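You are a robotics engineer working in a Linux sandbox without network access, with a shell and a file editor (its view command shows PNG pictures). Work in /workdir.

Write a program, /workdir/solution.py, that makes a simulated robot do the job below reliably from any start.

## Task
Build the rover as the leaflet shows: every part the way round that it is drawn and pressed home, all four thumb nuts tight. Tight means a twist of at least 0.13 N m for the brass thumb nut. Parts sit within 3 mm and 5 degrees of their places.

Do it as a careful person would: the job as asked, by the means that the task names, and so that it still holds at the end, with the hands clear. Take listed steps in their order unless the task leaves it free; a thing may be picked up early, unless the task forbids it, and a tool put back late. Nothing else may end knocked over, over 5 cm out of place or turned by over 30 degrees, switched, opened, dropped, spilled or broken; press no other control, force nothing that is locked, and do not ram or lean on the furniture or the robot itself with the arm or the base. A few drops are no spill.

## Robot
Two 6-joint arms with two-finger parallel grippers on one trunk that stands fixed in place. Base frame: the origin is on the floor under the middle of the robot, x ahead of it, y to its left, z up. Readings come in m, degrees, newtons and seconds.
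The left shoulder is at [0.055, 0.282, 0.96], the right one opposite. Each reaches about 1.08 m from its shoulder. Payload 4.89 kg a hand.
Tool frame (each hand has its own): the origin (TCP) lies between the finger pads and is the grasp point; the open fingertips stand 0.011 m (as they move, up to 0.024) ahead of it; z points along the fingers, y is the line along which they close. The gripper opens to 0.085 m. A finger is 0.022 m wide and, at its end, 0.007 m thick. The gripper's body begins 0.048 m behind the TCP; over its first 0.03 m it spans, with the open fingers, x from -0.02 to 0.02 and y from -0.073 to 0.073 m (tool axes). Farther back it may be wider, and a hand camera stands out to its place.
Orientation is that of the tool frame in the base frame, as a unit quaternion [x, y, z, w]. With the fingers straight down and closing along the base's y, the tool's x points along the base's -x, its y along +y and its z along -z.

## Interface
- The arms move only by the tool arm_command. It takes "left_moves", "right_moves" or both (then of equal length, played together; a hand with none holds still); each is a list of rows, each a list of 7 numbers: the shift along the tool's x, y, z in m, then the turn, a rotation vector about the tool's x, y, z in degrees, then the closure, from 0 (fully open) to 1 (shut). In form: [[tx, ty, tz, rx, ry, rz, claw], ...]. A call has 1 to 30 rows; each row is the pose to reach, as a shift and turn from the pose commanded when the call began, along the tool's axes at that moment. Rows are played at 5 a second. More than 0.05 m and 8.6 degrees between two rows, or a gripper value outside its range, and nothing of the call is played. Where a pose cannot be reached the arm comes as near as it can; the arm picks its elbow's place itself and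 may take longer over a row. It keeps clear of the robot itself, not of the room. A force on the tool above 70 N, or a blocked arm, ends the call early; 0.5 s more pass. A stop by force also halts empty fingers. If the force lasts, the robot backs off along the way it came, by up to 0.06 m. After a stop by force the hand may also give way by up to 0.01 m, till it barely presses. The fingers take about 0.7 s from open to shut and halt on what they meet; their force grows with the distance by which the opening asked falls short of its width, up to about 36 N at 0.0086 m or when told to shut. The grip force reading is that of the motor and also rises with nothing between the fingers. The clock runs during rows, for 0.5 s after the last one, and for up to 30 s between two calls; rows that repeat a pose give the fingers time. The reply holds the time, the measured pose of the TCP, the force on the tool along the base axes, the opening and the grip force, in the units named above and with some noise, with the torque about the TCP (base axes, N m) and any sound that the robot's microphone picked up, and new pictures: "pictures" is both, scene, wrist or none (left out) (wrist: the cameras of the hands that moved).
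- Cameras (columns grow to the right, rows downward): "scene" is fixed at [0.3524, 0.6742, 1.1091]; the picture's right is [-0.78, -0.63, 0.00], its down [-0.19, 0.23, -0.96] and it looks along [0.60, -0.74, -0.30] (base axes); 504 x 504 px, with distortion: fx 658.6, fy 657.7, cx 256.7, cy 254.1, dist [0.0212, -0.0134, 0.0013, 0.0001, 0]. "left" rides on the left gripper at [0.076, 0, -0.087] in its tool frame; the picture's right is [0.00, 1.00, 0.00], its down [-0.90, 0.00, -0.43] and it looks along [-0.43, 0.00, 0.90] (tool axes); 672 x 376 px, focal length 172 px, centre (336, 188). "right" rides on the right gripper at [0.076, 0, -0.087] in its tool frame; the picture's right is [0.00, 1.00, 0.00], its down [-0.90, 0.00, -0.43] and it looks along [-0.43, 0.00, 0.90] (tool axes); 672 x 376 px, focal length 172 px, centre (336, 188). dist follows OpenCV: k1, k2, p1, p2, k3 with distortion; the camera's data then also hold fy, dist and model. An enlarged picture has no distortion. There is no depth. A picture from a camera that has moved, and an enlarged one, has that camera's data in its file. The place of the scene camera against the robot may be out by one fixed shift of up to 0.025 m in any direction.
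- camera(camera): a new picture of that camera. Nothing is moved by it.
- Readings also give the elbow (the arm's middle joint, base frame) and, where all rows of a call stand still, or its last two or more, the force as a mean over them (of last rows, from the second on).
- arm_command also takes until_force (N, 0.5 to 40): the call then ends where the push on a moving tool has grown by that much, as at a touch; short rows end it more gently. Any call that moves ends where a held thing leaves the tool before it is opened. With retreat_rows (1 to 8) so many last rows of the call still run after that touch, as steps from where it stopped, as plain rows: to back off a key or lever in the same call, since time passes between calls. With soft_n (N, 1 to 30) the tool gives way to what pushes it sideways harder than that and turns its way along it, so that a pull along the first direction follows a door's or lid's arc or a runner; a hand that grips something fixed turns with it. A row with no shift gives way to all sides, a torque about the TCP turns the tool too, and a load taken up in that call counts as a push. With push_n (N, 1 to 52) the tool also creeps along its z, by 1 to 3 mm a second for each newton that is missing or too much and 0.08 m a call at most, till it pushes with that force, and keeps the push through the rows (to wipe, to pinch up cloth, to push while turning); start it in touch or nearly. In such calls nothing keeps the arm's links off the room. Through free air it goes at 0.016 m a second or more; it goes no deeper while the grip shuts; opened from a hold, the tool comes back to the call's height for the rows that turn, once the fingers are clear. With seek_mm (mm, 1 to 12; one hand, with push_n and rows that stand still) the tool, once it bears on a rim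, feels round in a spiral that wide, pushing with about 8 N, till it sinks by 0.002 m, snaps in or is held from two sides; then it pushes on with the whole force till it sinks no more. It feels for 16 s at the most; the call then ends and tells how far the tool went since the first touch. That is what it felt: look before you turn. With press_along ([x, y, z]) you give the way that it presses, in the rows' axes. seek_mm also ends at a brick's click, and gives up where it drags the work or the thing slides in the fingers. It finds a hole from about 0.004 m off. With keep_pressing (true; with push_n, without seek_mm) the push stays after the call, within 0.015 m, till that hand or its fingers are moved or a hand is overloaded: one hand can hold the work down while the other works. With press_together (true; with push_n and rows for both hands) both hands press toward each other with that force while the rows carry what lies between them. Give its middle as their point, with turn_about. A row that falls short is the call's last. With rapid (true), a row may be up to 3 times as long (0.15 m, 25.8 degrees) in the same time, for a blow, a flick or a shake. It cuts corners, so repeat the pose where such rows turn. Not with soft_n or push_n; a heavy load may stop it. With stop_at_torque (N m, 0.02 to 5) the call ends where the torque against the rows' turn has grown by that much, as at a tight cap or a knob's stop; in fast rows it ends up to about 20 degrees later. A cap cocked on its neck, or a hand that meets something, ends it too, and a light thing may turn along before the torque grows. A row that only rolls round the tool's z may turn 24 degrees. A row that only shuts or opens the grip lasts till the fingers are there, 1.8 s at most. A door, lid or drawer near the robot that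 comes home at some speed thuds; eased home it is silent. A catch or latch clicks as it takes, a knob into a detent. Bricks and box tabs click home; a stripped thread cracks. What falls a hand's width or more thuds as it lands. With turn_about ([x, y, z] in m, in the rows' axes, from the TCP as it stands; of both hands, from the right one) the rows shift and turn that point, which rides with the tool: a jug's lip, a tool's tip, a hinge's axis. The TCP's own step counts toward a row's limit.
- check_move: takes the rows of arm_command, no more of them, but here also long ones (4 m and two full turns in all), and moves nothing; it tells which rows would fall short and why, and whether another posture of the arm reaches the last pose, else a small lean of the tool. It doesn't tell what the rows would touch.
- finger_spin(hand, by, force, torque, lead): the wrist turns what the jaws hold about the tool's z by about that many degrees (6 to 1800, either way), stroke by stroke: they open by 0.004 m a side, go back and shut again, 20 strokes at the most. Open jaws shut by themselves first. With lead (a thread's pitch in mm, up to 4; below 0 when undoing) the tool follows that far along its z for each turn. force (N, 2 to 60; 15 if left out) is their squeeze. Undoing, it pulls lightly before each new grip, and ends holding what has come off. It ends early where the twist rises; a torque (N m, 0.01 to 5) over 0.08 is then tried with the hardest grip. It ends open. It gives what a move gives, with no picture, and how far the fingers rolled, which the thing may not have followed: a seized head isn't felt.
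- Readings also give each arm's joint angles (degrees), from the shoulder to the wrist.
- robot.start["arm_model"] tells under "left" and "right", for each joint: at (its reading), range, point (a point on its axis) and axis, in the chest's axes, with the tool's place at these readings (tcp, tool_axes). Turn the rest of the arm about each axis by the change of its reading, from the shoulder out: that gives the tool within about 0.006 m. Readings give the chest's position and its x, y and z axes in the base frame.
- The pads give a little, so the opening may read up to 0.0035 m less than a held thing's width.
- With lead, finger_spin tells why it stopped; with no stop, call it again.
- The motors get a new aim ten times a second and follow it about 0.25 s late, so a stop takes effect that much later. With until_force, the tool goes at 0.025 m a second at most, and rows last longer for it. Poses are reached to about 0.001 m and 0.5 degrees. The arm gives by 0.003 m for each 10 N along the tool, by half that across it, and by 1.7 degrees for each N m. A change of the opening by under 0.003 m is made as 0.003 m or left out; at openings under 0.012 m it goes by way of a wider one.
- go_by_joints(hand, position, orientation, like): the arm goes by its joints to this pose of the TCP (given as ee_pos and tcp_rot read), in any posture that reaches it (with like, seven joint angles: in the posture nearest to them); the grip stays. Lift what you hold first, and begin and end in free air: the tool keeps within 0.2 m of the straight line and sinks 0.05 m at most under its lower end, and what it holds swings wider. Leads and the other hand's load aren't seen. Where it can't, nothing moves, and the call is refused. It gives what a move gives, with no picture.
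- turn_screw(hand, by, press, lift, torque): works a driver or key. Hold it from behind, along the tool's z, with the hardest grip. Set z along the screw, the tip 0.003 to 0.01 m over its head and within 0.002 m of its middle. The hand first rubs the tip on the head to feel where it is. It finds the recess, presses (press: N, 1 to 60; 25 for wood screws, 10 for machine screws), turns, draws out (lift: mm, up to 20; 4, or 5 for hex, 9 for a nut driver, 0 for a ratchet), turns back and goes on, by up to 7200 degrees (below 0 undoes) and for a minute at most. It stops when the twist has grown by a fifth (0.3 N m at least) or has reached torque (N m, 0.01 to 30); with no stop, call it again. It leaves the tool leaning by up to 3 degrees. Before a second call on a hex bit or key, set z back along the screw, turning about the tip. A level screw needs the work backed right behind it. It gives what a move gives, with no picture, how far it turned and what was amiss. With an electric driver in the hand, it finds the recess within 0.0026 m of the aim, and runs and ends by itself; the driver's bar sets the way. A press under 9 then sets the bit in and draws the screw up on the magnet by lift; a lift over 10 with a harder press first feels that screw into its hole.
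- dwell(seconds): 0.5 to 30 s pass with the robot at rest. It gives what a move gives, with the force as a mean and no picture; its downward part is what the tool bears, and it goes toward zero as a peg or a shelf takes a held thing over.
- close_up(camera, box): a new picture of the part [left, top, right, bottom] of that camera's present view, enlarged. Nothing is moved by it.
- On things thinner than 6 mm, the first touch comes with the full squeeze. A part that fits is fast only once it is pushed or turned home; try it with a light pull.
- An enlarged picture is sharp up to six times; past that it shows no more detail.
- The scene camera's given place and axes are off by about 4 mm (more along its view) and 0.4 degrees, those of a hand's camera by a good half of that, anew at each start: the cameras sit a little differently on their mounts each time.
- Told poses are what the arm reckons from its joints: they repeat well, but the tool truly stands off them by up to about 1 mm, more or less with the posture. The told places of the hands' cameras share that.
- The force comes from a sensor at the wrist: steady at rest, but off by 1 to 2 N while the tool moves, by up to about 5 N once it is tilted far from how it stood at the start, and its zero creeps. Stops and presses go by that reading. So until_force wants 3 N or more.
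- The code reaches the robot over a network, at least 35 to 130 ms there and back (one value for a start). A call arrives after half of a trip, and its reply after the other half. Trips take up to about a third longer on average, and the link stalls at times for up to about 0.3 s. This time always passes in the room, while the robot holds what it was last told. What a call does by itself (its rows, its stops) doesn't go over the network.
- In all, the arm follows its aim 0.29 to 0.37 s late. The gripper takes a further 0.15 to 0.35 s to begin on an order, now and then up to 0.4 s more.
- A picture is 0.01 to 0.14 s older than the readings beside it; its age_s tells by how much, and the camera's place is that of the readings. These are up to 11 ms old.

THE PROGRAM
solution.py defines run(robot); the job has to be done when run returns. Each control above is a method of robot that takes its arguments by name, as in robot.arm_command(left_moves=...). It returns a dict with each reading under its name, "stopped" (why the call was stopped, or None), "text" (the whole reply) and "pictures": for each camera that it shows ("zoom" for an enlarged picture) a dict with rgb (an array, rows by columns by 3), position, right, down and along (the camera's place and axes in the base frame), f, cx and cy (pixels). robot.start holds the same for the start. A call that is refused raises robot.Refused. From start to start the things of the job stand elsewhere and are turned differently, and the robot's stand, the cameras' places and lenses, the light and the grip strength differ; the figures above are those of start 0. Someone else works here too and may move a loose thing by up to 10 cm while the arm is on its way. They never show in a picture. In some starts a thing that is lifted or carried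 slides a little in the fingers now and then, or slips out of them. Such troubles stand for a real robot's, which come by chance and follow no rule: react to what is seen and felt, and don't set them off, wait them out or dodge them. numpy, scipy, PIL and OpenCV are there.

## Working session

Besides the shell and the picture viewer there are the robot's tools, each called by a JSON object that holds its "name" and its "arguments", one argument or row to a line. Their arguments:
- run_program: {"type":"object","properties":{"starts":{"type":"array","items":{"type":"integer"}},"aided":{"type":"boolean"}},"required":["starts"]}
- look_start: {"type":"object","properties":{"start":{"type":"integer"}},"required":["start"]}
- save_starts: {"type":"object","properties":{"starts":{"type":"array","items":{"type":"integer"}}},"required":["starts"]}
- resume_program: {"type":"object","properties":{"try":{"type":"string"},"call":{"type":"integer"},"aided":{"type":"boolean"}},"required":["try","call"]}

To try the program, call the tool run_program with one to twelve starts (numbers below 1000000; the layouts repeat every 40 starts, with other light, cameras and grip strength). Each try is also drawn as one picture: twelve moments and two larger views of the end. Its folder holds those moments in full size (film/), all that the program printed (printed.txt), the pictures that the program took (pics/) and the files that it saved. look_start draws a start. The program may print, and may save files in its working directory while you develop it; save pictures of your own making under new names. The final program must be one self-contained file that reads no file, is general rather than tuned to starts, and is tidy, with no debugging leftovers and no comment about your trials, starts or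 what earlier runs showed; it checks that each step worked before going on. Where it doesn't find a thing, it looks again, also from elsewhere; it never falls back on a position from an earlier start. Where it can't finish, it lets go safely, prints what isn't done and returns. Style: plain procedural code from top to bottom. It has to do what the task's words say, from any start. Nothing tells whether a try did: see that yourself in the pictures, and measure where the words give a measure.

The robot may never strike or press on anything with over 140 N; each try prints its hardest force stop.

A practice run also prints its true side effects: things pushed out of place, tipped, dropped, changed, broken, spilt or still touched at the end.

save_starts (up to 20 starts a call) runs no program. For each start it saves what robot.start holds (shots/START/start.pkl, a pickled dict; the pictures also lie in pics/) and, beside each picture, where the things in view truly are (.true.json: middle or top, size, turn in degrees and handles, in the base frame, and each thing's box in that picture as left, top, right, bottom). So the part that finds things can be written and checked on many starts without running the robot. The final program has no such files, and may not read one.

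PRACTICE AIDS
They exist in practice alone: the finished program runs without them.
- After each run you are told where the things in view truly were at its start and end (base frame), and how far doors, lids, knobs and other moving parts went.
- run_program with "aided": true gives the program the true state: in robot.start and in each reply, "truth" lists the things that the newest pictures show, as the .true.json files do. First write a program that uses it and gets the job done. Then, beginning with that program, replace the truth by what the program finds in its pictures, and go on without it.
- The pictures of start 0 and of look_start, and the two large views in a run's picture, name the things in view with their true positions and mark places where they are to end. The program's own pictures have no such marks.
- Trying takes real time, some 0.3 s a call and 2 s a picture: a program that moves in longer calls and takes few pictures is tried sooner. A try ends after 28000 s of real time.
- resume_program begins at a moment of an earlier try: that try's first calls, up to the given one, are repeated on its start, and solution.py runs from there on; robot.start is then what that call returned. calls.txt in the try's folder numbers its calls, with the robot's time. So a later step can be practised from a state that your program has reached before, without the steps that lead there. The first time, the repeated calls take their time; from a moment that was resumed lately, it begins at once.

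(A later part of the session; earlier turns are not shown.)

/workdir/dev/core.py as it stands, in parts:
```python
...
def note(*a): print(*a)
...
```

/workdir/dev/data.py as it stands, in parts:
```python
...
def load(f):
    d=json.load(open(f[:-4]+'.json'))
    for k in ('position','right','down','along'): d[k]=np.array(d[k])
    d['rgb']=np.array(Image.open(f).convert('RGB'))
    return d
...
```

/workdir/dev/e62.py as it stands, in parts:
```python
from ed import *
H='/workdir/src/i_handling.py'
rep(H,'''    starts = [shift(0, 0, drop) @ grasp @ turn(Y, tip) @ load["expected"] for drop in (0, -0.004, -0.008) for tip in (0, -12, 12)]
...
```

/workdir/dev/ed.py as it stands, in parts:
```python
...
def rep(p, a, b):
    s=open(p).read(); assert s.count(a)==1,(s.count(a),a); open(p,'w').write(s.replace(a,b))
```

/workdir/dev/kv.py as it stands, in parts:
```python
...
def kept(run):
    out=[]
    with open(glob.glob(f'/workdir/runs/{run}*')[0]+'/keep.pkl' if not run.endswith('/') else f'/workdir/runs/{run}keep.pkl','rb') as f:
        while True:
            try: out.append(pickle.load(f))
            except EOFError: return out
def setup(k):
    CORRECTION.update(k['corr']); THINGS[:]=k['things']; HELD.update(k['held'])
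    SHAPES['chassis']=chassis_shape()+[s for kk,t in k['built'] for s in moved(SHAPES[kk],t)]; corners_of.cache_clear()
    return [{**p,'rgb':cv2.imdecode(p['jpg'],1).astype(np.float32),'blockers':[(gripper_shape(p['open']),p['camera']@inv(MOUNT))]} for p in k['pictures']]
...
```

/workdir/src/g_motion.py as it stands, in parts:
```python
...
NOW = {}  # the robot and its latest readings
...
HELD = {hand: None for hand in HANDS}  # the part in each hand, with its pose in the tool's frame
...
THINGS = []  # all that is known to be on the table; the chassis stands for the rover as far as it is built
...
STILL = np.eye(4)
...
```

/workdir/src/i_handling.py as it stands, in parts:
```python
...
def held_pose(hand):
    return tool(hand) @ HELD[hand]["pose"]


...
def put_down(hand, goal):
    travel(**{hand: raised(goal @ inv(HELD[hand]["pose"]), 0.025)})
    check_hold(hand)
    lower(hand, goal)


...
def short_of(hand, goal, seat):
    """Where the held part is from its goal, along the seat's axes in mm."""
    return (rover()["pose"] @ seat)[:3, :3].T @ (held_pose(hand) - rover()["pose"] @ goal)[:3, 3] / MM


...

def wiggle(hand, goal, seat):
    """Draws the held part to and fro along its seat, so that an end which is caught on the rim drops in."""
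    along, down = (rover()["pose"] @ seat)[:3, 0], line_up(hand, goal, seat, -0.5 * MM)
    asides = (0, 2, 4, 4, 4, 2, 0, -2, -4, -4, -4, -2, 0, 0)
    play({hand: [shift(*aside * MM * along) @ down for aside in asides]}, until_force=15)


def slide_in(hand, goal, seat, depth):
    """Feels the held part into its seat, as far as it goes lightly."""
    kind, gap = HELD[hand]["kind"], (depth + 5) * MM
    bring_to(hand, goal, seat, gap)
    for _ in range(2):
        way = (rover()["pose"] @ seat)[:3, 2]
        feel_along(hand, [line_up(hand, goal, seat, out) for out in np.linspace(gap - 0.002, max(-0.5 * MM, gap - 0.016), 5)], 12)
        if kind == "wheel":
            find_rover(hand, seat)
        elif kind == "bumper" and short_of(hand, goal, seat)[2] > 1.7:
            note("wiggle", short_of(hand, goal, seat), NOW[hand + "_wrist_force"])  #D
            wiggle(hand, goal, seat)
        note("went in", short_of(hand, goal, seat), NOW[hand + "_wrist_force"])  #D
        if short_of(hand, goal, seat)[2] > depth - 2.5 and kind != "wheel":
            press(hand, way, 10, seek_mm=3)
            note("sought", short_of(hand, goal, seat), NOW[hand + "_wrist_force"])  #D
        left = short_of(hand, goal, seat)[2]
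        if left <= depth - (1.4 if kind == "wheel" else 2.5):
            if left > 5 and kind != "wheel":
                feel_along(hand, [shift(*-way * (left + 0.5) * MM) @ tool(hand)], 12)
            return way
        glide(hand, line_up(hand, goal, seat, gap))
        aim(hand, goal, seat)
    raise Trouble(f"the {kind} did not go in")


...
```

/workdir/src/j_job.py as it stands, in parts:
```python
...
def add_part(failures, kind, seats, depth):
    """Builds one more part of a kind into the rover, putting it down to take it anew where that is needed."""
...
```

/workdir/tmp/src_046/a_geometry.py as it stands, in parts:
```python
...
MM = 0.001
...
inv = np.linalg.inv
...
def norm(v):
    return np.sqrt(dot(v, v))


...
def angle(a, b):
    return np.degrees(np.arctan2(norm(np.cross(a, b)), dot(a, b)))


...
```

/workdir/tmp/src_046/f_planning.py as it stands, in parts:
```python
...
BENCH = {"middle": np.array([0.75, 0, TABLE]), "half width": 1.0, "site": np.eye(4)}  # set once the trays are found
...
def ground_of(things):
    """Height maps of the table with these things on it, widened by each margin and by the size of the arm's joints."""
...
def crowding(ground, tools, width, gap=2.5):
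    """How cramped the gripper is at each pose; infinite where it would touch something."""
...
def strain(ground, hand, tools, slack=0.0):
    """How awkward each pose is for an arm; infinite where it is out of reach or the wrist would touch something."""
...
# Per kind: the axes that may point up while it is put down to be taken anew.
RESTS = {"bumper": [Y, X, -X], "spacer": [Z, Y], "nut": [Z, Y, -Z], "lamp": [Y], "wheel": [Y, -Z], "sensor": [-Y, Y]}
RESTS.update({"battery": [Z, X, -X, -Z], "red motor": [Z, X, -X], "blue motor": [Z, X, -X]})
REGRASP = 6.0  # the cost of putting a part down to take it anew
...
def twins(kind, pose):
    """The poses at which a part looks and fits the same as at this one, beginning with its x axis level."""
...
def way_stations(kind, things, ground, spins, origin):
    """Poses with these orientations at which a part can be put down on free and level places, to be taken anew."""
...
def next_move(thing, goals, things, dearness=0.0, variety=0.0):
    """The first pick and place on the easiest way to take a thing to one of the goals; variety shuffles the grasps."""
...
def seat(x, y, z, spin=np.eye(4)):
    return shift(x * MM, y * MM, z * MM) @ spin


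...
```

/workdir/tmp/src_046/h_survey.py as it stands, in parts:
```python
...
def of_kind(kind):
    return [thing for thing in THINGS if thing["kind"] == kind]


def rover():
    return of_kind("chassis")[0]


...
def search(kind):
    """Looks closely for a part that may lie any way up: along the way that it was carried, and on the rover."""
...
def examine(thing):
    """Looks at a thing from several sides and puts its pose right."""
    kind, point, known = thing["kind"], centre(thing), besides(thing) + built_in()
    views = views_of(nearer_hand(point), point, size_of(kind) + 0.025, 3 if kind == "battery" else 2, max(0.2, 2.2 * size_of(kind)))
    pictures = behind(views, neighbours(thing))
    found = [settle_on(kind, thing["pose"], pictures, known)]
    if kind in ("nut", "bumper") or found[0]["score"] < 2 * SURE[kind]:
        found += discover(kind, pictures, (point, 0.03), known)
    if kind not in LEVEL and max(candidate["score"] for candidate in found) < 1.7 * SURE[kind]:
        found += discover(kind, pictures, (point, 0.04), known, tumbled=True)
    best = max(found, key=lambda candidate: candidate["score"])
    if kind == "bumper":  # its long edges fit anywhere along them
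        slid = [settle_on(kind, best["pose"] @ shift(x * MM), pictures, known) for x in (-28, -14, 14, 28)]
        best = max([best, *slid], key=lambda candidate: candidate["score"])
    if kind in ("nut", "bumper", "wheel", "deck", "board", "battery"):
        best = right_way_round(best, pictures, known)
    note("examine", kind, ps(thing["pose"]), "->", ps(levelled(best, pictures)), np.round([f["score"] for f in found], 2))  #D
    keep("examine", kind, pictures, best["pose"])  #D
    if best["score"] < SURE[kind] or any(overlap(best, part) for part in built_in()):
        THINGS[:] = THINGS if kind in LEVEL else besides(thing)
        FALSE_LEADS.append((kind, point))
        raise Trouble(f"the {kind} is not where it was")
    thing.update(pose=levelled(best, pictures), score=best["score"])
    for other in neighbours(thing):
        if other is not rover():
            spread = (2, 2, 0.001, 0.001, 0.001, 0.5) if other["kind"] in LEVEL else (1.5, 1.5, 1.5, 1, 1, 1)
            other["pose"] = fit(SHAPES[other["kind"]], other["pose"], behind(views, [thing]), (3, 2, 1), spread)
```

View /workdir/tmp/a.png

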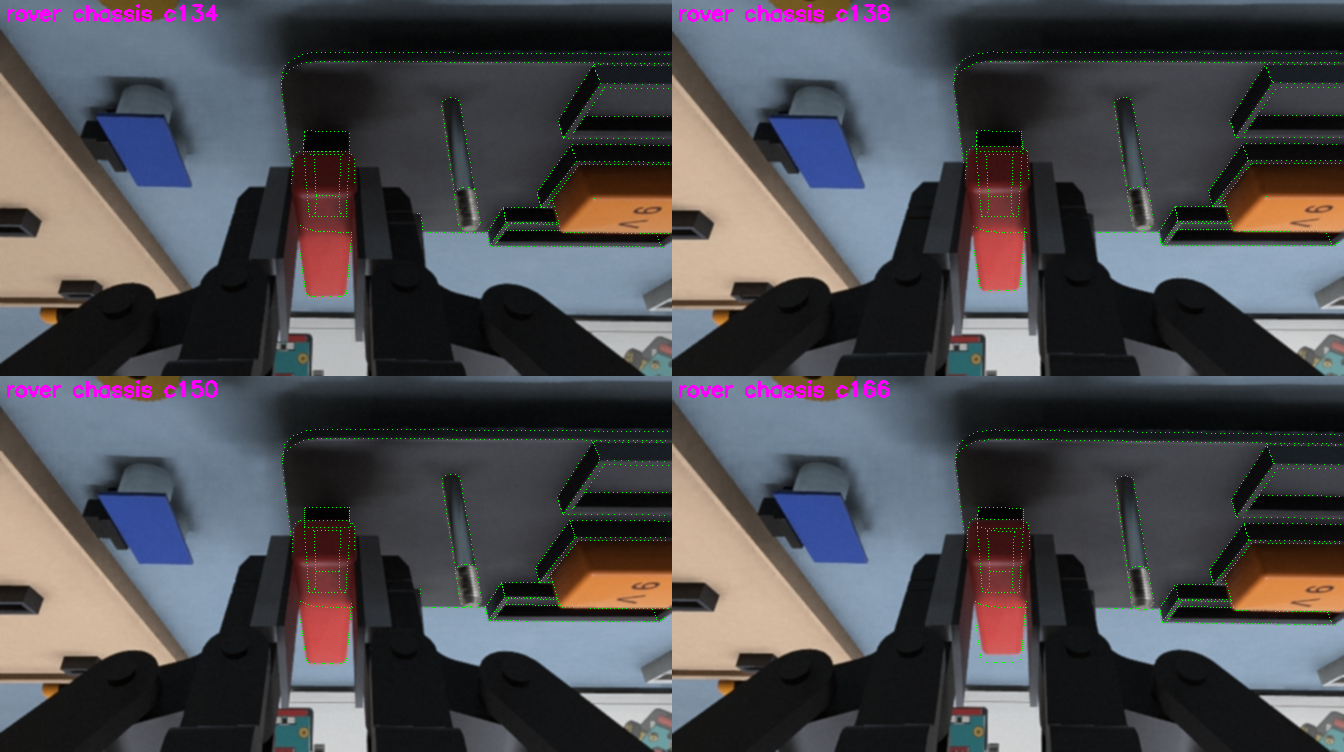

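View /workdir/runs/050_start112/film.png

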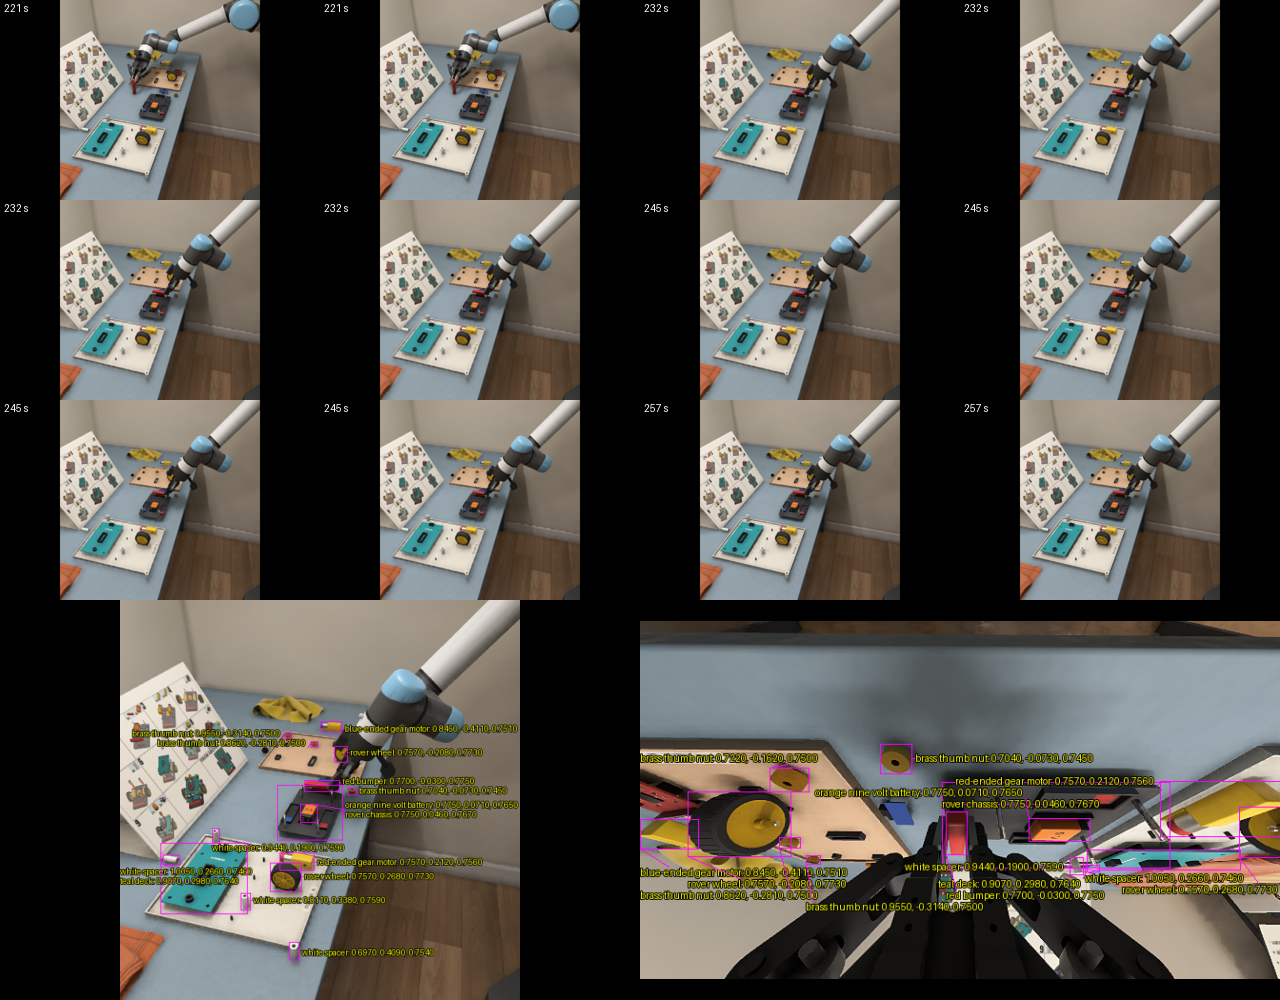

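```bash
cd /workdir; for r in runs/04[0146]_* runs/033_*; do awk -v r=$r '/ plan /{pl=$0} /pick bumper/{p=1; h=""; plan=pl} p&&/hold bumper/{h=h" | "$0} p&&/put down/{p=0} p&&/went in/{print r, $0; print "    ", plan; print "    ", h; p=0}' $r/log.txt; done | sed -e 's/c[0-9]* hold bumper//g' -e 's/  */ /g' | cut -c1-330 | awk 'NR%3==1{a=$0; split($0,x,"]"); n=split(x[1],y," "); v=y[n]} NR%3==2{b=$0} NR%3==0{ if (v+0>1.45) {print a; print b; print $0}}'
```

```text
runs/040_start76 192 c116 went in [-0.42 0.06 1.48] [0.0, -0.3, 4.1]
 171 c104 plan right 6.2 0 tilts [21, 15] [-0. 0. 29.2] [-180. 0. 165.]
 | 187 [-0.5 -0.2 0.1] [0.9 0.3 0. ] 0.81 slid [-1. -0.2 0.8] [ 0.9 0.3 -0.4] 0.82 | 189 [-0.5 -0.2 -0.1] [0.9 0.3 0.1] 0.77 slid [-0.3 -0.2 -0.5] [0.9 0.3 0.4] 0.77
runs/044_start48 222 c138 went in [-0.5 0.49 1.67] [0.5, -0.8, 5.8]
 204 c126 plan right 6.3 1 tilts [60, 30] [35.7 0. 22.8] [ -0. 0. -150.]
 | 217 [ 0.3 0.1 -0.1] [ 0.3 -0.2 0. ] 0.80 slid [-1.1 0.1 -2. ] [ 0.3 -0.2 -1.2] 0.82 | 219 [ 0.3 0.1 -0.1] [ 0.2 -0.1 0.2] 0.80 slid [-1.2 0.1 -2.2] [ 0.2 -0.1 -0.3] 0.82
runs/044_start60 190 c116 went in [-0.22 -0.18 1.74] [0.4, -1.5, 5.2]
 170 c104 plan right 6.7 0 tilts [60, 30] [35.7 0. 22.8] [-180. 0. 150.]
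 | 185 [0.2 0.3 0.1] [ 0.1 -0. 0.5] 0.78 slid [-2.1 0.3 3. ] [ 0. -0. -0.3] 0.82 | 188 [-0. 0.3 0.1] [-0. -0. 0.5] 0.75 slid [-2.5 0.3 3.4] [-0.1 0. -0.5] 0.79
runs/044_start62 228 c160 went in [0.12 1.73 2.56] [2.4, -2.2, 4.4]
 210 c148 plan right 6.4 0 tilts [60, 30] [35.7 0. 22.8] [ -0. 0. -150.]
 | 223 [-0.1 0. 0. ] [ 0. -0. -0.2] 0.82 slid [-2.1 0. -0.7] [ 0. -0. -0.9] 0.85 | 226 [-0.1 0. 0. ] [ 0.1 -0. -0.1] 0.81 slid [-2.1 0. -0.3] [ 0. -0. 0.2] 0.84
runs/044_start69 269 c178 went in [-1.26 1.3 2.43] [-0.2, -3.1, 6.0]
 250 c166 plan right 6.4 1 tilts [60, 30] [-37.2 0. 25.4] [ -0. 0. 150.]
 | 264 [0.4 0.1 0.1] [-0.3 -0.1 0.1] 0.77 slid [-0.7 0. 1.7] [-0.3 -0.2 -0.3] 0.79 | 267 [0.6 0.1 0.1] [-0.2 -0.2 0.1] 0.74 slid [-0.6 0. 1.6] [-0.2 -0.1 -0.3] 0.76
runs/046_start106 197 c120 went in [-0.39 0.39 2.57] [-1.3, -0.5, 1.9]
 178 c108 plan left 7.2 0 tilts [45, 45] [39.7 0. 19.7] [ -0. 0. -135.]
 | 192 [ 0.1 0.1 -0. ] [-0. 0. -0.2] 0.83 slid [ 0.2 0.1 -0.7] [-0. 0. -0.4] 0.84 | 195 [ 0. 0. -0.] [ 0. -0. 0.] 0.81 slid [-0.4 0. -0.3] [ 0. -0. 1.4] 0.81
runs/046_start112 230 c135 went in [-0.8 0.15 2.17] [-1.2, -1.6, 4.6]
 211 c123 plan right 6.3 0 tilts [60, 30] [35.7 0. 22.8] [-180. 0. 150.]
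 | 226 [ 0.2 -0.2 0. ] [0. 0. 0.1] 0.34 slid [ 0. -0.7 3.4] [ 0.3 0.2 -0.1] 0.78 | 227 [-0. -0. 0.] [0. 0.1 0.1] 0.74 slid [-0.5 0. 1. ] [ 0.1 0.1 -0.6] 0.75
runs/046_start114 192 c124 went in [-0.13 0.59 1.53] [0.3, -1.1, 5.3]
 175 c112 plan right 6.1 1 tilts [60, 30] [35.7 0. 22.8] [ -0. 0. -150.]
 | 187 [-0.1 0.1 0. ] [ 0. -0. -0.4] 0.78 slid [-1. 0.1 -0.5] [ 0. -0. -5.1] 0.83 | 189 [-0.1 0.1 0. ] [-0.1 0.1 -0.3] 0.79 slid [-1.3 0.1 -0.5] [-0.1 0. -2.4] 0.81
runs/046_start92 187 c119 went in [-0.59 0.92 2.66] [-1.9, -4.5, 5.1]
 167 c107 plan right 6.5 0 tilts [60, 30] [35.7 0. 22.8] [-180. 0. 150.]
 | 182 [0.5 0.4 0.1] [0.3 0.2 0.3] 0.77 slid [-1.1 0.3 2.3] [ 0.1 0.1 -0.3] 0.79 | 184 [0.2 0.5 0. ] [ 0.1 0.1 -0.8] 0.67 slid [-1.3 0.3 2.7] [ 0.1 0.1 -0.8] 0.76
runs/033_start57 187 c111 went in [-0.55 0.71 2.85] [2.1, 0.0, 4.9]
 168 c99 plan right 6.2 0 tilts [60, 30] [35.7 0. 22.8] [-180. 0. 150.]
 | 181 [ 0.4 -0. 0.1] [ 0.2 -0. 0.2] 0.78 slid [-1.9 -0.1 3. ] [ 0. -0.1 -0.5] 0.81 | 184 [0.5 0.1 0.1] [-0. -0.1 0.2] 0.73 slid [-1.2 -0.1 2.3] [-0. -0.1 -0.4] 0.75
runs/033_start58 194 c118 went in [-0.34 1. 2.1 ] [3.0, 0.2, 5.3]
 176 c106 plan right 6.2 0 tilts [60, 30] [35.7 0. 22.8] [-180. 0. 150.]
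 | 189 [ 0.3 -0.1 0.1] [-0.1 -0.2 0.2] 0.82 slid [-0.8 -0.2 1.5] [-0.2 -0.2 -0.2] 0.83 | 191 [ 0.3 -0.1 0.1] [-0.1 -0.1 0.1] 0.77 slid [-1.1 -0.1 1.9] [-0. -0.1 -0.5] 0.79
runs/033_start66 193 c117 went in [-0.64 0.05 1.97] [0.3, -0.7, 5.6]
 173 c105 plan right 6.1 0 tilts [60, 30] [35.7 0. 22.8] [-180. 0. 150.]
 | 187 [0.8 0.1 0.2] [0.4 0.3 0.4] 0.76 slid [-1.2 -0.1 2.8] [ 0.4 0.3 -0.3] 0.80 | 190 [0.7 0.1 0.1] [0.4 0.3 0.5] 0.73 slid [-1.3 -0. 3. ] [ 0.4 0.2 -0.5] 0.77
```

```bash
cd /workdir; for r in runs/04[0146]_* runs/033_*; do grep -H "TROUBLE.*bumper" $r/log.txt | head -1 | cut -c1-150; done; for r in runs/04[0146]_* runs/033_*; do grep -H "hold bumper" $r/log.txt; done | python3 -c "
import sys,re
for l in sys.stdin:
    m=re.search(r'runs/(\S+?)/.*?(c\d+) hold bumper \[(.*?)\] \[(.*?)\] (\S+) slid \[(.*?)\] \[(.*?)\] (\S+)',l)
    if m and float(m[8])>1.1*float(m[5])+0.02: print(m[1],m[2],m[3],m[5],'slid',m[6],m[7],m[8])
"; sed -n 160,275p src/f_planning.py
```

```text
runs/044_start50/log.txt:  98 c66 TROUBLE the bumper is not where it was
runs/044_start62/log.txt: 264 c177 TROUBLE the bumper rests on the rim of its socket
runs/044_start69/log.txt: 160 c97 TROUBLE the bumper cannot be brought to its seat from where it lay
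runs/046_start111/log.txt: 190 c114 TROUBLE the bumper cannot be brought to its seat from where it lay
runs/046_start112/log.txt: 327 c182 TROUBLE the bumper is not home
runs/046_start115/log.txt: 410 c273 TROUBLE the bumper cannot be brought to its seat from where it lay
runs/046_start92/log.txt: 224 c136 TROUBLE the bumper rests on the rim of its socket
041_start43 c138  0.6 -0.2  0.2 0.61 slid -0.3 -0.2  3.1 -0.1 -0.  -1.  0.82
041_start51 c143 0.1 0.1 0.1 0.48 slid 8.5 0.1 2.3 -0.   0.   1.1 0.75
044_start62 c141 -0.3  0.5  0.  0.42 slid -0.6  0.2  4.  0.2 0.1 2.  0.65
046_start112 c130  0.2 -0.2  0.  0.34 slid  0.  -0.7  3.4  0.3  0.2 -0.1 0.78
046_start114 c105 0.1 0.  0.1 0.67 slid  0.  -0.   2.4 -0.1 -0.   1.3 0.79
046_start92 c117 0.2 0.5 0.  0.67 slid -1.3  0.3  2.7  0.1  0.1 -0.8 0.76
    for index, hand in enumerate(HANDS):
        raised = strain(ground, hand, shift(0, 0, 0.04) @ tools[fair], 0.8) < np.inf
        costs[index][fair] = np.where(raised, strain(ground, hand, tools[fair]), np.inf)
    for width in set(widths):
        these = (costs.min(0) < np.inf) & (widths == width)
        costs[:, these] += crowding(ground, tools[these], width)
    return (costs + (tilt / leaning) ** 2 + 3 * abs(tools[..., 2, 1])).transpose(1, 0, 2)


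def off_site(points):
    """How far points, given in the chassis' frame, are from the ground that the rover and the fitting of its wheels take up."""
    body, wheels = abs(points[..., :2]) - [0.054, 0.088], abs(points[..., :2] + [0, 0.006]) - [0.09, 0.028]
    return np.minimum(norm(np.maximum(body, 0)), norm(np.maximum(wheels, 0)))


def exposure(ground, points):
    """How easily a part would roll off the table's front edge from these points, from 0 to 1; a tray's rim holds it back."""
    near_edge = np.clip((BENCH["middle"][0] - 0.02 - points[:, 0]) / 0.11, 0, 1)
    return np.where(ground[(*cells(points), 0)] > TABLE + 0.004, 0.25 * near_edge, 0.2 + 0.8 * near_edge)


def way_stations(kind, things, ground, spins, origin):
    """Poses with these orientations at which a part can be put down on free and level places, to be taken anew."""
    grid = level_grid(BENCH["middle"], (0.13, 0.46), 0.01).reshape(-1, 3)
    bumpy, high = cv2.Laplacian(ground[..., 0], cv2.CV_32F) != 0, ground[..., 0] > 0.765
    low, tall = (cv2.distanceTransform(np.uint8(~taken), cv2.DIST_L2, 3)[cells(grid)] * MM for taken in (bumpy, high))
    room = np.minimum(low - size_of(kind), 0.025) + 0.3 * np.minimum(tall, 0.12) - 0.1 * np.maximum(grid[:, 0] - 0.7, 0)
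    room -= 0.03 * exposure(ground, grid)
    room[(low < min(size_of(kind) + 0.005, 0.05)) | (ground[(*cells(grid), 0)] > TABLE + 0.006)] = -np.inf
    room[off_site(apply(inv(BENCH["site"]), grid)) < size_of(kind) + ELBOW_ROOM] = -np.inf
    poses = []
    for side in (origin[1] - BENCH["middle"][1], -0.2, 0.2, 0, -0.4, 0.4):
        spot = grid[np.argmax(room - 0.25 * abs(grid[:, 1] - BENCH["middle"][1] - side))]
        if room.max() > -np.inf:
            for spin, yaw in itertools.product(spins, range(0, 360, 30)):
                rest = placed(turn(Z, yaw) @ spin, 0)
                middle = apply(rest, middle_of(kind))
                poses.append(shift(*spot[:2] - middle[:2], floor_at(things, spot) - foot(kind, rest)) @ rest)
        room[norm(grid - spot) < 0.08] = -np.inf
    return poses


def resting_places(thing, others, ground):
    """Where a thing can be put down, and what it costs to carry it there."""
    spins = [swing(up, Z) for up in RESTS.get(thing["kind"], [Z])]
    poses = np.reshape(way_stations(thing["kind"], others, ground, spins, centre(thing)), (-1, 4, 4))
    return list(poses), 3 * exposure(ground, poses[:, :3, 3]) + 6 * norm(poses[:, :3, 3] - centre(thing))


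def next_move(thing, goals, things, dearness=0.0, variety=0.0):
    """The first pick and place on the easiest way to take a thing to one of the goals; variety shuffles the grasps."""
    kind = thing["kind"]
    others = [other for other in things if other is not thing]
    ground = ground_of(others)
    grasps, widths, poor = grasps_for(kind)
    poor = poor + variety * CHANCE.random(len(poor))
    starts = twins(kind, thing["pose"])
    sunk = max(0.0, floor_at(others, centre(thing)) - foot(kind, thing["pose"])) * (kind in ROUND)
    taking = hold_costs(kind, shift(0, 0, min(sunk, 1.5 * MM)) @ starts, ground, 45) + poor
    leaving = hold_costs(kind, goals, ground, 30) + np.reshape(dearness, (-1, 1, 1))
    if kind == "nut":
        leaving[:, :, (norm(grasps[:, :2, 3]) > 0.1 * MM) | (grasps[:, 2, 2] > -0.999)] = np.inf
    targets = list(goals)
    if (taking.min(0) + leaving.min(0)).min() > 2 * REGRASP and kind != "chassis":
        stations, carrying = resting_places(thing, others, ground)
        holding = hold_costs(kind, stations, ground, 45) if stations else leaving[:0]
        direct = leaving
        for _ in range(3):
            onward = (holding + poor + leaving.min(0)).min((1, 2))
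            leaving = np.vstack([direct, holding + (onward + carrying)[:, None, None] + REGRASP])
        targets += stations
    total = taking.min(0) + leaving.min(0)
    hand, grasp = np.unravel_index(total.argmin(), total.shape)
    if total[hand, grasp] == np.inf:
        return None
    target = leaving[:, hand, grasp].argmin()
    return {
        "hand": HANDS[hand],
        "from": starts[taking[:, hand, grasp].argmin()],
        "to": targets[target],
        "goal": target if target < len(goals) else None,
        "grasp": grasps[grasp],
        "width": widths[grasp],
        "slack": 3.5,
        "cost": total[hand, grasp],
    }


def rough_move(thing, things, variety):
    """A way to take hold of an awkwardly lying part across whatever comes between the fingers, if there is one."""
    ground = ground_of([other for other in things if other is not thing])
    surface, middle = (apply(thing["pose"], points) for points in (skin(SHAPES[thing["kind"]], MM), middle_of(thing["kind"])))
    moves = []
    for hand, yaw, lean in itertools.product(HANDS, range(0, 360, 10), (0, 12, 24, 36)):
        base = placed(tool_down(yaw, lean, heading(middle - [0.06, 0.42 * SIDE[hand], 0])), middle)
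        x, y, z = apply(inv(base), surface).T / MM
        for aside, depth in itertools.product((-27, -18, -9, 0, 9, 18, 27), (-4, -2, 0, 2, 4, 6)):
            between = abs(x - aside) < 12
            held = y[(abs(x - aside) < 8) & (z < depth - 1)]
            if len(held) < 60 or np.ptp(y[between]) > min(np.ptp(held) + 2.5, 70) or z.min() < depth - 36:
                continue
            width = round(np.ptp(y[between]))
            pose = base @ shift(*np.array([aside, y[between].min() + width / 2, depth - fingertip(width)]) * MM)
            cost = strain(ground, hand, np.array([pose, shift(0, 0, 0.04) @ pose])).max() + crowding(ground, pose[None], width)[0]
            cost += width / 8 + abs(aside) / 15 + lean / 30 - depth / 4 + variety * CHANCE.random()
            grasp = inv(thing["pose"]) @ pose
            moves.append({"hand": hand, "from": thing["pose"], "grasp": grasp, "width": width, "slack": width - 4, "cost": cost})
    return min((move for move in moves if move["cost"] < np.inf), key=lambda move: move["cost"], default=None)


# ---------------------------------------------------------------- the rover, as the leaflet has it


def seat(x, y, z, spin=np.eye(4)):
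    return shift(x * MM, y * MM, z * MM) @ spin
```

```bash
cd /workdir; cat dev/ed.py; cat > tmp/e1.py <<'EOF'
import re
p='/workdir/src/i_handling.py'; s=open(p).read()
a=s.index('def wiggle('); b=s.index('def slide_in(')
s=s[:a]+s[b:]
old='''        elif kind == "bumper" and short_of(hand, goal, seat)[2] > 1.7:
            note("wiggle", short_of(hand, goal, seat), NOW[hand + "_wrist_force"])  #D
            wiggle(hand, goal, seat)
'''
assert old in s; s=s.replace(old,''); open(p,'w').write(s)
p='/workdir/src/f_planning.py'; s=open(p).read()
old='RESTS = {"bumper": [Y, X, -X],'; assert old in s
s=s.replace(old,'RESTS = {"bumper": [Y, X, -X, Z],')
old='''(grasps[:, 2, 2] > -0.999)] = np.inf
'''
assert old in s
s=s.replace(old,old+'''    if kind == "bumper":
        leaving[:, :, abs(grasps[:, 0, 3]) > 0.02] += 5 * REGRASP  # held by an end, it is hard to aim
''')
open(p,'w').write(s)
EOF
python tmp/e1.py
cat > dev/x15.py <<'EOF'
def experiment(hand,goal,seat,depth):
    ground=ground_of(THINGS)
    goals=np.array(way_stations('bumper',THINGS,ground,[STILL],held_pose(hand)[:3,3]))
    tools=goals@inv(HELD[hand]['pose'])
    costs=strain(ground,hand,tools)+crowding(ground,tools,15)+6*norm(goals[:,:3,3]-held_pose(hand)[:3,3])
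    put_down(hand,goals[costs.argmin()])
    add_part(0,'bumper',[seat],depth); note('fitted')
EOF
cat > dev/t66.py <<'EOF'
from kv import *
import time
for run in sorted(glob.glob('/workdir/runs/046_*'))+sorted(glob.glob('/workdir/runs/044_*')):
    run=run.split('/')[-1]
    K=kept(run+'/')
    for k in [k for k in K if k['tag']=='examine' and k['kind']=='bumper' and len(k['built'])==1][:2]:
        setup(k)
        st=pickle.load(open(sorted(glob.glob(f'/workdir/runs/{run}/state_*.pkl'),key=lambda f:int(f.split('_')[-1][:-4]))[-1],'rb'))
        BENCH.update(st['BENCH'] if 'BENCH' in st else st['bench'])
        NOW['leaflet']=ground_of([]) if 'leaflet' not in NOW else NOW['leaflet']
        th=min(of_kind('bumper'),key=lambda t:norm((t['pose']-k['pose'])[:3,3])); th['pose']=k['pose']
        goals=twins('bumper',rover()['pose']@seat(0,76,24))
        t0=time.time(); out=[]
        for i in range(4):
            m=next_move(th,goals,THINGS)
            if not m: out.append(None); break
            out.append((m['hand'][0],round(m['cost'],1),np.round(m['to'][2,:3]).astype(int).tolist(),round(m['grasp'][0,3]/MM),[round(angle((m[q]@m['grasp'])[:3,2],-Z)) for q in ('from','to')]))
            if m['goal'] is not None: break
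            th['pose']=m['to']
        print(run,k['call'],np.round(k['pose'][2,:3]).astype(int),out,'%.0fs'%(time.time()-t0),flush=True)
        break
EOF
python dev/build.py dev runs/046_start112/state_128.pkl dev/x15.py; python - <<'EOF'
import pickle
print(pickle.load(open('/workdir/runs/046_start112/state_128.pkl','rb')).keys())
EOF
cat dev/core.py | head -30
```

```text
def sub(p, a, b, new):
    s=open(p).read(); i=s.index(a); j=s.index(b,i) if b else len(s); open(p,'w').write(s[:i]+new+s[j:])
def rep(p, a, b):
    s=open(p).read(); assert s.count(a)==1,(s.count(a),a); open(p,'w').write(s.replace(a,b))
dict_keys(['things', 'built', 'claw', 'held', 'gains', 'white', 'corr', 'extra', 'bench', 'lost'])
import sys,glob,pickle,time,json,os
os.environ.setdefault('OMP_NUM_THREADS','1');os.environ.setdefault('OPENBLAS_NUM_THREADS','1')
sys.path.insert(0,'/workdir'); sys.path.insert(0,'/workdir/dev')
for _f in sorted(glob.glob('/workdir/src/*.py')): exec(compile(open(_f).read(),_f,'exec'))
cv2.setNumThreads(1)
from mont import mont
from data import load
from tools_truth import truth
np.set_printoptions(suppress=True,precision=2,linewidth=160)
def at(x,y,z,yaw=0,rx=0,ry=0): return shift(x,y,z)@turn(Z,yaw)@turn(X,rx)@turn(Y,ry)
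def conv(p,hand=None,opening=85):
    T=np.eye(4); T[:3,0]=p['right'];T[:3,1]=p['down'];T[:3,2]=p['along'];T[:3,3]=p['position']
    u,s,vt=np.linalg.svd(T[:3,:3]); T[:3,:3]=u@vt
    op=int(round(p['opening']*1e3)) if 'opening' in p else opening
    return dict(camera=T,hand=hand or p['hand'],f=p['f'],centre=np.array([p['cx'],p['cy']]),rgb=cv2.GaussianBlur(p['rgb'].astype(np.float32),(0,0),0.7),blockers=[(gripper_shape(op),T@inv(MOUNT))])
def draw(p,items,k=1.0,crop=None,gain=1.0):
    sp=[edges_in(p,s,T,3/k)['spots'] for s,T in items]; im=np.clip(p['rgb']*gain,0,255).astype(np.uint8); lo=np.zeros(2)
    if crop is not None and len(sp[0]):
        lo=np.maximum(sp[0].min(0)-crop,0).astype(int); hi=(sp[0].max(0)+crop).astype(int); im=im[lo[1]:hi[1],lo[0]:hi[0]]
    im=cv2.resize(im,None,fx=k,fy=k,interpolation=cv2.INTER_CUBIC)
    for uv in sp:
      for u,v in ((uv-lo)*k).astype(int):
        if 0<=v<im.shape[0] and 0<=u<im.shape[1]: im[v,u]=(0,255,0)
    return im
def ps(T): return '%s %s'%(np.round(T[:3,3]*1e3,1),np.round(Rotation.from_matrix(T[:3,:3]).as_euler('ZXY',degrees=True),2))
import warnings; warnings.filterwarnings('ignore',message='Gimbal')
def tiles(i):
    run=[r for r in sorted(glob.glob(f'/workdir/runs/*_start{i}')) if 6<=int(r.split('/')[-1][:3])<=9][0]
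    ps=[load(f) for f in sorted(glob.glob(run+'/pics/*zoom.png'))]
    hands=['right','left']+[('right','left')[(k//4)%2] for k in range(24)]
```

{"name": "resume_program", "arguments": {
  "try": "046_start112",
  "call": 128
}}

```text
start 112: the program ran to its end; ended at 285 s after 38 calls; force stops 0; side effects: none; picture: runs/051_start112/film.png
truly, at the start (base frame, m): rover chassis middle [0.868, 0.041, 0.767], turned -24.0 degrees; orange nine volt battery middle [0.735, 0.323, 0.753], turned 76.0 degrees; white spacer middle [0.944, 0.19, 0.759], turned 70.0 degrees; white spacer middle [1.005, 0.266, 0.746], turned 90.0 degrees; white spacer middle [0.697, 0.409, 0.754], turned 82.0 degrees; white spacer middle [0.811, 0.338, 0.759], turned 153.0 degrees; teal deck middle [0.907, 0.298, 0.764], turned 0.0 degrees; red-ended gear motor middle [0.757, 0.212, 0.756], turned -90.0 degrees; rover wheel middle [0.757, 0.268, 0.773], turned -92.0 degrees; blue-ended gear motor middle [0.728, 0.003, 0.751], turned -100.0 degrees; rover wheel middle [0.757, -0.208, 0.773], turned -88.0 degrees; red bumper middle [0.867, -0.148, 0.752], turned 163.0 degrees; brass thumb nut middle [0.722, -0.162, 0.75], turned 70.0 degrees; brass thumb nut middle [0.704, -0.073, 0.745], turned 138.0 degrees; brass thumb nut middle [0.862, -0.281, 0.75], turned -40.0 degrees; brass thumb nut middle [0.955, -0.314, 0.75], turned 51.0 degrees
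truly, at the end (base frame, m): rover chassis middle [0.775, 0.046, 0.767], turned 0.0 degrees; orange nine volt battery middle [0.775, 0.072, 0.765], turned 0.0 degrees; white spacer middle [0.944, 0.19, 0.759], turned 70.0 degrees; white spacer middle [1.005, 0.266, 0.746], turned 90.0 degrees; white spacer middle [0.697, 0.409, 0.754], turned 82.0 degrees; white spacer middle [0.811, 0.338, 0.759], turned 153.0 degrees; teal deck middle [0.907, 0.298, 0.764], turned 0.0 degrees; red-ended gear motor middle [0.757, 0.212, 0.756], turned -90.0 degrees; rover wheel middle [0.757, 0.268, 0.773], turned -89.0 degrees; blue-ended gear motor middle [0.845, -0.411, 0.751], turned -90.0 degrees; rover wheel middle [0.757, -0.208, 0.773], turned -88.0 degrees; red bumper middle [0.775, -0.03, 0.767], turned 180.0 degrees; brass thumb nut middle [0.722, -0.162, 0.75], turned 70.0 degrees; brass thumb nut middle [0.704, -0.073, 0.745], turned 138.0 degrees; brass thumb nut middle [0.862, -0.281, 0.75], turned -40.0 degrees; brass thumb nut middle [0.955, -0.314, 0.75], turned 51.0 degrees
```

```bash
cd /workdir; cat runs/051_start112/log.txt | cut -c1-170; cd dev; timeout 170 python t66.py
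```

```text
 226 c130 hold bumper [ 0.2 -0.3  0. ] [-0.1 -0.  -0.3] 0.36 slid [ 0.  -0.7  3.4] [ 0.3  0.2 -0.1] 0.80
 229 c131   >  {'right_moves': 8, 'until_force': 8} F[-0.3, 0.0, 2.5] T[0.04, -0.19, -0.05] o15.1 
 229 c131 put down [ 0.4 -0.4 -0.8] [-0.  0.  0.]
 238 c137 relief [0.05 0.04]
 238 c137 examine bumper [915.3 -41.2 745.2] [-149.9    0.4    0.3] -> [913.1 -42.9 745.5] [29.6 -2.9 -0. ] [0.74 0.75]
 238 c137 plan right 3.3 1 tilts [15, 15] [-5.8  0.  27.6] [ -0.   0. 165.]
 244 c139 pick bumper right width 15 29 last look [ 0.6 -0.  -0.1] [-0.  0.  0.] 0.77
 246 c140   >  {'right_moves': 8, 'until_force': 6} F[-0.8, 0.1, 0.0] T[-0.03, -0.15, -0.04] o28.8 
 247 c141 gripped [0.2 0.  0.4] [-0.4  0.2 -0.2] 15.1
 249 c142 === MARK held cpu 5 real 48
 252 c144 hold bumper [-0.  -0.3  0. ] [-0.3 -0.2 -0.2] 0.76 slid [-0.2 -0.3  0.3] [-0.3 -0.2 -0.3] 0.76
 252 c145 rover [775.3  46.2 740. ] [-180.    -0.1    0.1] 0.54
 254 c147 hold bumper [-0.  -0.4 -0. ] [-0.3 -0.2 -0.1] 0.76 slid [ 0.1 -0.4 -0.3] [-0.3 -0.2  0. ] 0.76
 254 c148 rover [775.3  46.1 739.8] [-180.    -0.1    0.1] 0.54
 254 c148 lined up [-0.43 -0.38 10.93]
 256 c149   >  {'right_moves': 5, 'until_force': 12} F[-0.1, -0.2, 0.8] T[-0.06, -0.06, -0.01] o15.1 
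 256 c149 went in [ 0.17 -0.03  0.73] [-0.1, -0.2, 0.8]
 256 c149 pressed [ 0.17 -0.03  0.73] [-0.1, -0.2, 0.8]
 259 c152 rover [775.   46.5 740. ] [-179.9   -0.1    0.1] 0.58
 259 c153 seated [0.3 0.  1.1] [ 0.  -0.4 -0.3] 0.81 []
 259 c153 steadying left room 70 tilt 32 [ 3.13 25.02]
 268 c156   >  {'left_moves': 5, 'until_force': 5} F[0.5, -0.6, 0.1] T[0.03, -0.06, -0.03] o0.0 stopped in row 5
 270 c157   >  {'left_moves': 6, 'push_n': 24, 'keep_pressing': True} F[-7.4, -0.1, 23.9] T[-0.07, -0.05, -0.05] o0.0 
 270 c157 holding [-0.2  0.2  5.1] [-0.2 -0.4 -0.4]
 270 c157 easiest right 0.9166666666666666 2.7488499480732473
 273 c159 rover [775.9  46.6 739.6] [179.6   0.    0.1] 0.48
 276 c160   >  {'right_moves': 6, 'until_force': 8} F[-0.2, 0.5, 1.1] T[-0.09, -0.04, 0.01] o0.0 
 278 c161   >  {'right_moves': 10, 'push_n': 42} F[-10.8, -4.8, 42.4] T[-0.2, 0.23, 0.0] o0.0 heard: snap
 278 c161 pushed [-0.   0.6  0.3] [-0.1 -0.2 -0.3] [-10.4  -4.4  42.7] [-2.5  0.1 22.7]
 278 c161 pushed [-0.   0.6  0.3] [-0.1 -0.2 -0.3] [-10.4  -4.4  42.7] [-2.5  0.1 22.7]
 278 c161 pushed [-0.   0.6  0.3] [-0.1 -0.2 -0.3] [-10.4  -4.4  42.7] [-2.5  0.1 22.7]
 284 c165 rover [775.7  46.7 739.8] [179.8  -0.    0.1] 0.52
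 284 c166 seated [-0.  -0.4 -1. ] [-0.  -2.1  0.6] 0.75 ['snap']
 284 c166 fitted
 284 c166 END cpu 8 real 121
046_start106 93 [0 1 0] [('r', np.float64(22.7), [-1, 0, 0], -26, [45, 45]), ('l', np.float64(7.8), [0, 0, 1], 5, [60, 30])] 6s
046_start111 109 [0 1 1] [None] 5s
046_start112 109 [0 1 0] [('r', np.float64(20.8), [1, 0, 0], 12, [45, 45]), ('r', np.float64(6.6), [0, 0, 1], 2, [60, 30])] 5s
046_start113 93 [0 1 0] [('r', np.float64(20.3), [-1, 0, 0], -6, [30, 60]), ('r', np.float64(7.0), [0, 0, 1], 5, [60, 30])] 5s
046_start114 98 [0 1 0] [('r', np.float64(20.5), [1, 0, 0], 9, [45, 45]), ('r', np.float64(6.3), [0, 0, 1], 18, [60, 30])] 6s
046_start115 268 [0 1 0] [('r', np.float64(34.5), [0, 1, 0], 6, [16, 15]), ('r', np.float64(19.7), [1, 0, 0], 9, [45, 45]), ('r', np.float64(7.0), [0, 0, 1], -8, [60, 30])] 6s
046_start131 112 [0 0 1] [('r', np.float64(2.9), [0, 0, 1], 0, [2, 0])] 0s
046_start133 92 [0 0 1] [('r', np.float64(2.9), [0, 0, 1], 0, [4, 0])] 0s
046_start92 93 [0 1 0] [('r', np.float64(20.6), [1, 0, 0], 20, [30, 60]), ('r', np.float64(7.0), [0, 0, 1], 5, [60, 30])] 4s
046_start94 112 [0 1 0] [('r', np.float64(21.6), [1, 0, 0], -2, [45, 45]), ('l', np.float64(7.3), [0, 0, 1], -14, [45, 45])] 3s
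046_start95 126 [0 1 0] [('r', np.float64(21.3), [1, 0, 0], 12, [45, 45]), ('r', np.float64(6.9), [0, 0, 1], -14, [45, 45])] 3s
046_start98 93 [0 1 0] [('r', np.float64(21.0), [-1, 0, 0], -12, [45, 45]), ('l', np.float64(6.3), [0, 0, 1], 18, [60, 30])] 4s
044_start42 90 [0 0 1] [('r', np.float64(2.7), [0, 0, 1], 0, [2, 0])] 0s
044_start44 90 [0 0 1] [('r', np.float64(3.4), [0, 0, 1], 0, [4, 0])] 0s
044_start45 127 [0 0 1] [('r', np.float64(3.2), [0, 0, 1], 0, [3, 0])] 0s
044_start46 96 [0 0 1] [('r', np.float64(3.0), [0, 0, 1], 0, [5, 0])] 0s
044_start48 112 [0 1 0] [('r', np.float64(20.9), [-1, 0, 0], -5, [30, 60]), ('r', np.float64(7.2), [0, 0, 1], -14, [45, 45])] 6s
044_start50 147 [0 1 0] [('r', np.float64(22.1), [-1, 0, 0], 2, [46, 45]), ('r', np.float64(6.8), [0, 0, 1], 5, [60, 30])] 4s
044_start56 104 [0 0 1] [('r', np.float64(3.0), [0, 0, 1], 0, [5, 0])] 0s
044_start60 90 [0 1 0] [('r', np.float64(20.9), [-1, 0, 0], -10, [45, 45]), ('r', np.float64(7.3), [0, 0, 1], -6, [60, 30])] 4s
044_start61 149 [0 1 0] [('r', np.float64(19.5), [1, 0, 0], 11, [30, 60]), ('r', np.float64(7.1), [0, 0, 1], -14, [45, 45])] 4s
044_start62 134 [0 1 0] [('r', np.float64(20.5), [1, 0, 0], 12, [46, 45]), ('r', np.float64(6.4), [0, 0, 1], 18, [60, 30])] 6s
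044_start68 91 [0 0 1] [('r', np.float64(3.3), [0, 0, 1], 0, [7, 0])] 0s
044_start69 92 [0 1 0] [None] 6s
```

```bash
cd /workdir; python - <<'EOF'
import sys; sys.path.insert(0,'dev')
from ed import rep
rep('src/f_planning.py','leaving[:, :, abs(grasps[:, 0, 3]) > 0.02] += 5 * REGRASP  # held by an end, it is hard to aim','leaving[:, :, grasps[:, 2, 2] > -0.95] += 5 * REGRASP  # held at a slant, it is hard to aim')
EOF
cd dev; timeout 250 python t66.py | sed 's/np.float64//g'
```

```text
046_start106 93 [0 1 0] [('r', (31.0), [-1, 0, 0], -26, [45, 45]), ('r', (13.7), [0, 0, 1], -15, [45, 45]), ('r', (2.3), [0, 0, 1], 0, [0, 0])] 10s
046_start111 109 [0 1 1] [None] 4s
046_start112 109 [0 1 0] [('r', (29.3), [1, 0, 0], 12, [45, 45]), ('r', (14.6), [0, 0, 1], -10, [60, 30]), ('r', (3.1), [0, 0, 1], -6, [15, 15])] 9s
046_start113 93 [0 1 0] [('r', (27.9), [-1, 0, 0], -6, [30, 60]), ('r', (13.9), [0, 0, 1], -15, [45, 45]), ('r', (3.0), [0, 0, 1], 0, [0, 0])] 8s
046_start114 98 [0 1 0] [('r', (27.9), [-1, 0, 0], -11, [30, 60]), ('l', (13.7), [0, 0, 1], -15, [45, 45]), ('r', (2.4), [0, 0, 1], 0, [0, 0])] 11s
046_start115 268 [0 1 0] [('r', (43.7), [0, 1, 0], 6, [16, 15]), ('r', (27.3), [-1, 0, 0], -9, [45, 45]), ('r', (14.7), [0, 0, 1], -10, [60, 30]), ('r', (3.2), [0, 0, 1], -6, [15, 15])] 9s
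046_start131 112 [0 0 1] [('r', (2.9), [0, 0, 1], 0, [2, 0])] 0s
046_start133 92 [0 0 1] [('r', (2.9), [0, 0, 1], 0, [4, 0])] 0s
046_start92 93 [0 1 0] [('r', (27.2), [1, 0, 0], 19, [30, 60]), ('r', (13.2), [0, 0, 1], -15, [45, 45]), ('r', (2.4), [0, 0, 1], 0, [0, 0])] 6s
046_start94 112 [0 1 0] [('r', (31.4), [-1, 0, 0], 2, [45, 45]), ('l', (16.2), [0, 0, 1], -15, [45, 45]), ('l', (4.0), [0, 0, 1], -31, [15, 15])] 6s
046_start95 126 [0 1 0] [('r', (29.9), [1, 0, 0], 12, [45, 45]), ('r', (15.8), [0, 0, 1], -15, [45, 45]), ('r', (4.0), [0, 0, 1], -31, [15, 15])] 6s
046_start98 93 [0 1 0] [('r', (29.2), [1, 0, 0], 19, [30, 60]), ('r', (13.8), [0, 0, 1], -15, [45, 45]), ('r', (2.5), [0, 0, 1], 0, [0, 0])] 7s
044_start42 90 [0 0 1] [('r', (2.7), [0, 0, 1], 0, [2, 0])] 0s
044_start44 90 [0 0 1] [('r', (3.4), [0, 0, 1], 0, [4, 0])] 0s
044_start45 127 [0 0 1] [('r', (3.2), [0, 0, 1], 0, [3, 0])] 0s
044_start46 96 [0 0 1] [('r', (3.0), [0, 0, 1], 0, [5, 0])] 0s
044_start48 112 [0 1 0] [('r', (27.5), [-1, 0, 0], -5, [30, 60]), ('r', (13.8), [0, 0, 1], -15, [45, 45]), ('r', (2.5), [0, 0, 1], 0, [0, 0])] 8s
044_start50 147 [0 1 0] [('r', (29.7), [1, 0, 0], 19, [30, 60]), ('l', (14.8), [0, 0, 1], -15, [45, 45]), ('r', (3.1), [0, 0, 1], 0, [0, 0])] 7s
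044_start56 104 [0 0 1] [('r', (3.0), [0, 0, 1], 0, [5, 0])] 0s
044_start60 90 [0 1 0] [('r', (28.6), [-1, 0, 0], -5, [30, 60]), ('r', (14.8), [0, 0, 1], -15, [45, 45]), ('r', (3.2), [0, 0, 1], -6, [15, 15])] 7s
044_start61 149 [0 1 0] [('r', (26.7), [1, 0, 0], 10, [45, 45]), ('r', (14.3), [0, 0, 1], -10, [60, 30]), ('r', (3.2), [0, 0, 1], 0, [0, 0])] 8s
044_start62 134 [0 1 0] [('r', (28.5), [1, 0, 0], 12, [46, 45]), ('r', (13.1), [0, 0, 1], -15, [45, 45]), ('r', (2.4), [0, 0, 1], 0, [0, 0])] 8s
044_start68 91 [0 0 1] [('r', (3.3), [0, 0, 1], 0, [7, 0])] 0s
044_start69 92 [0 1 0] [None] 5s
```

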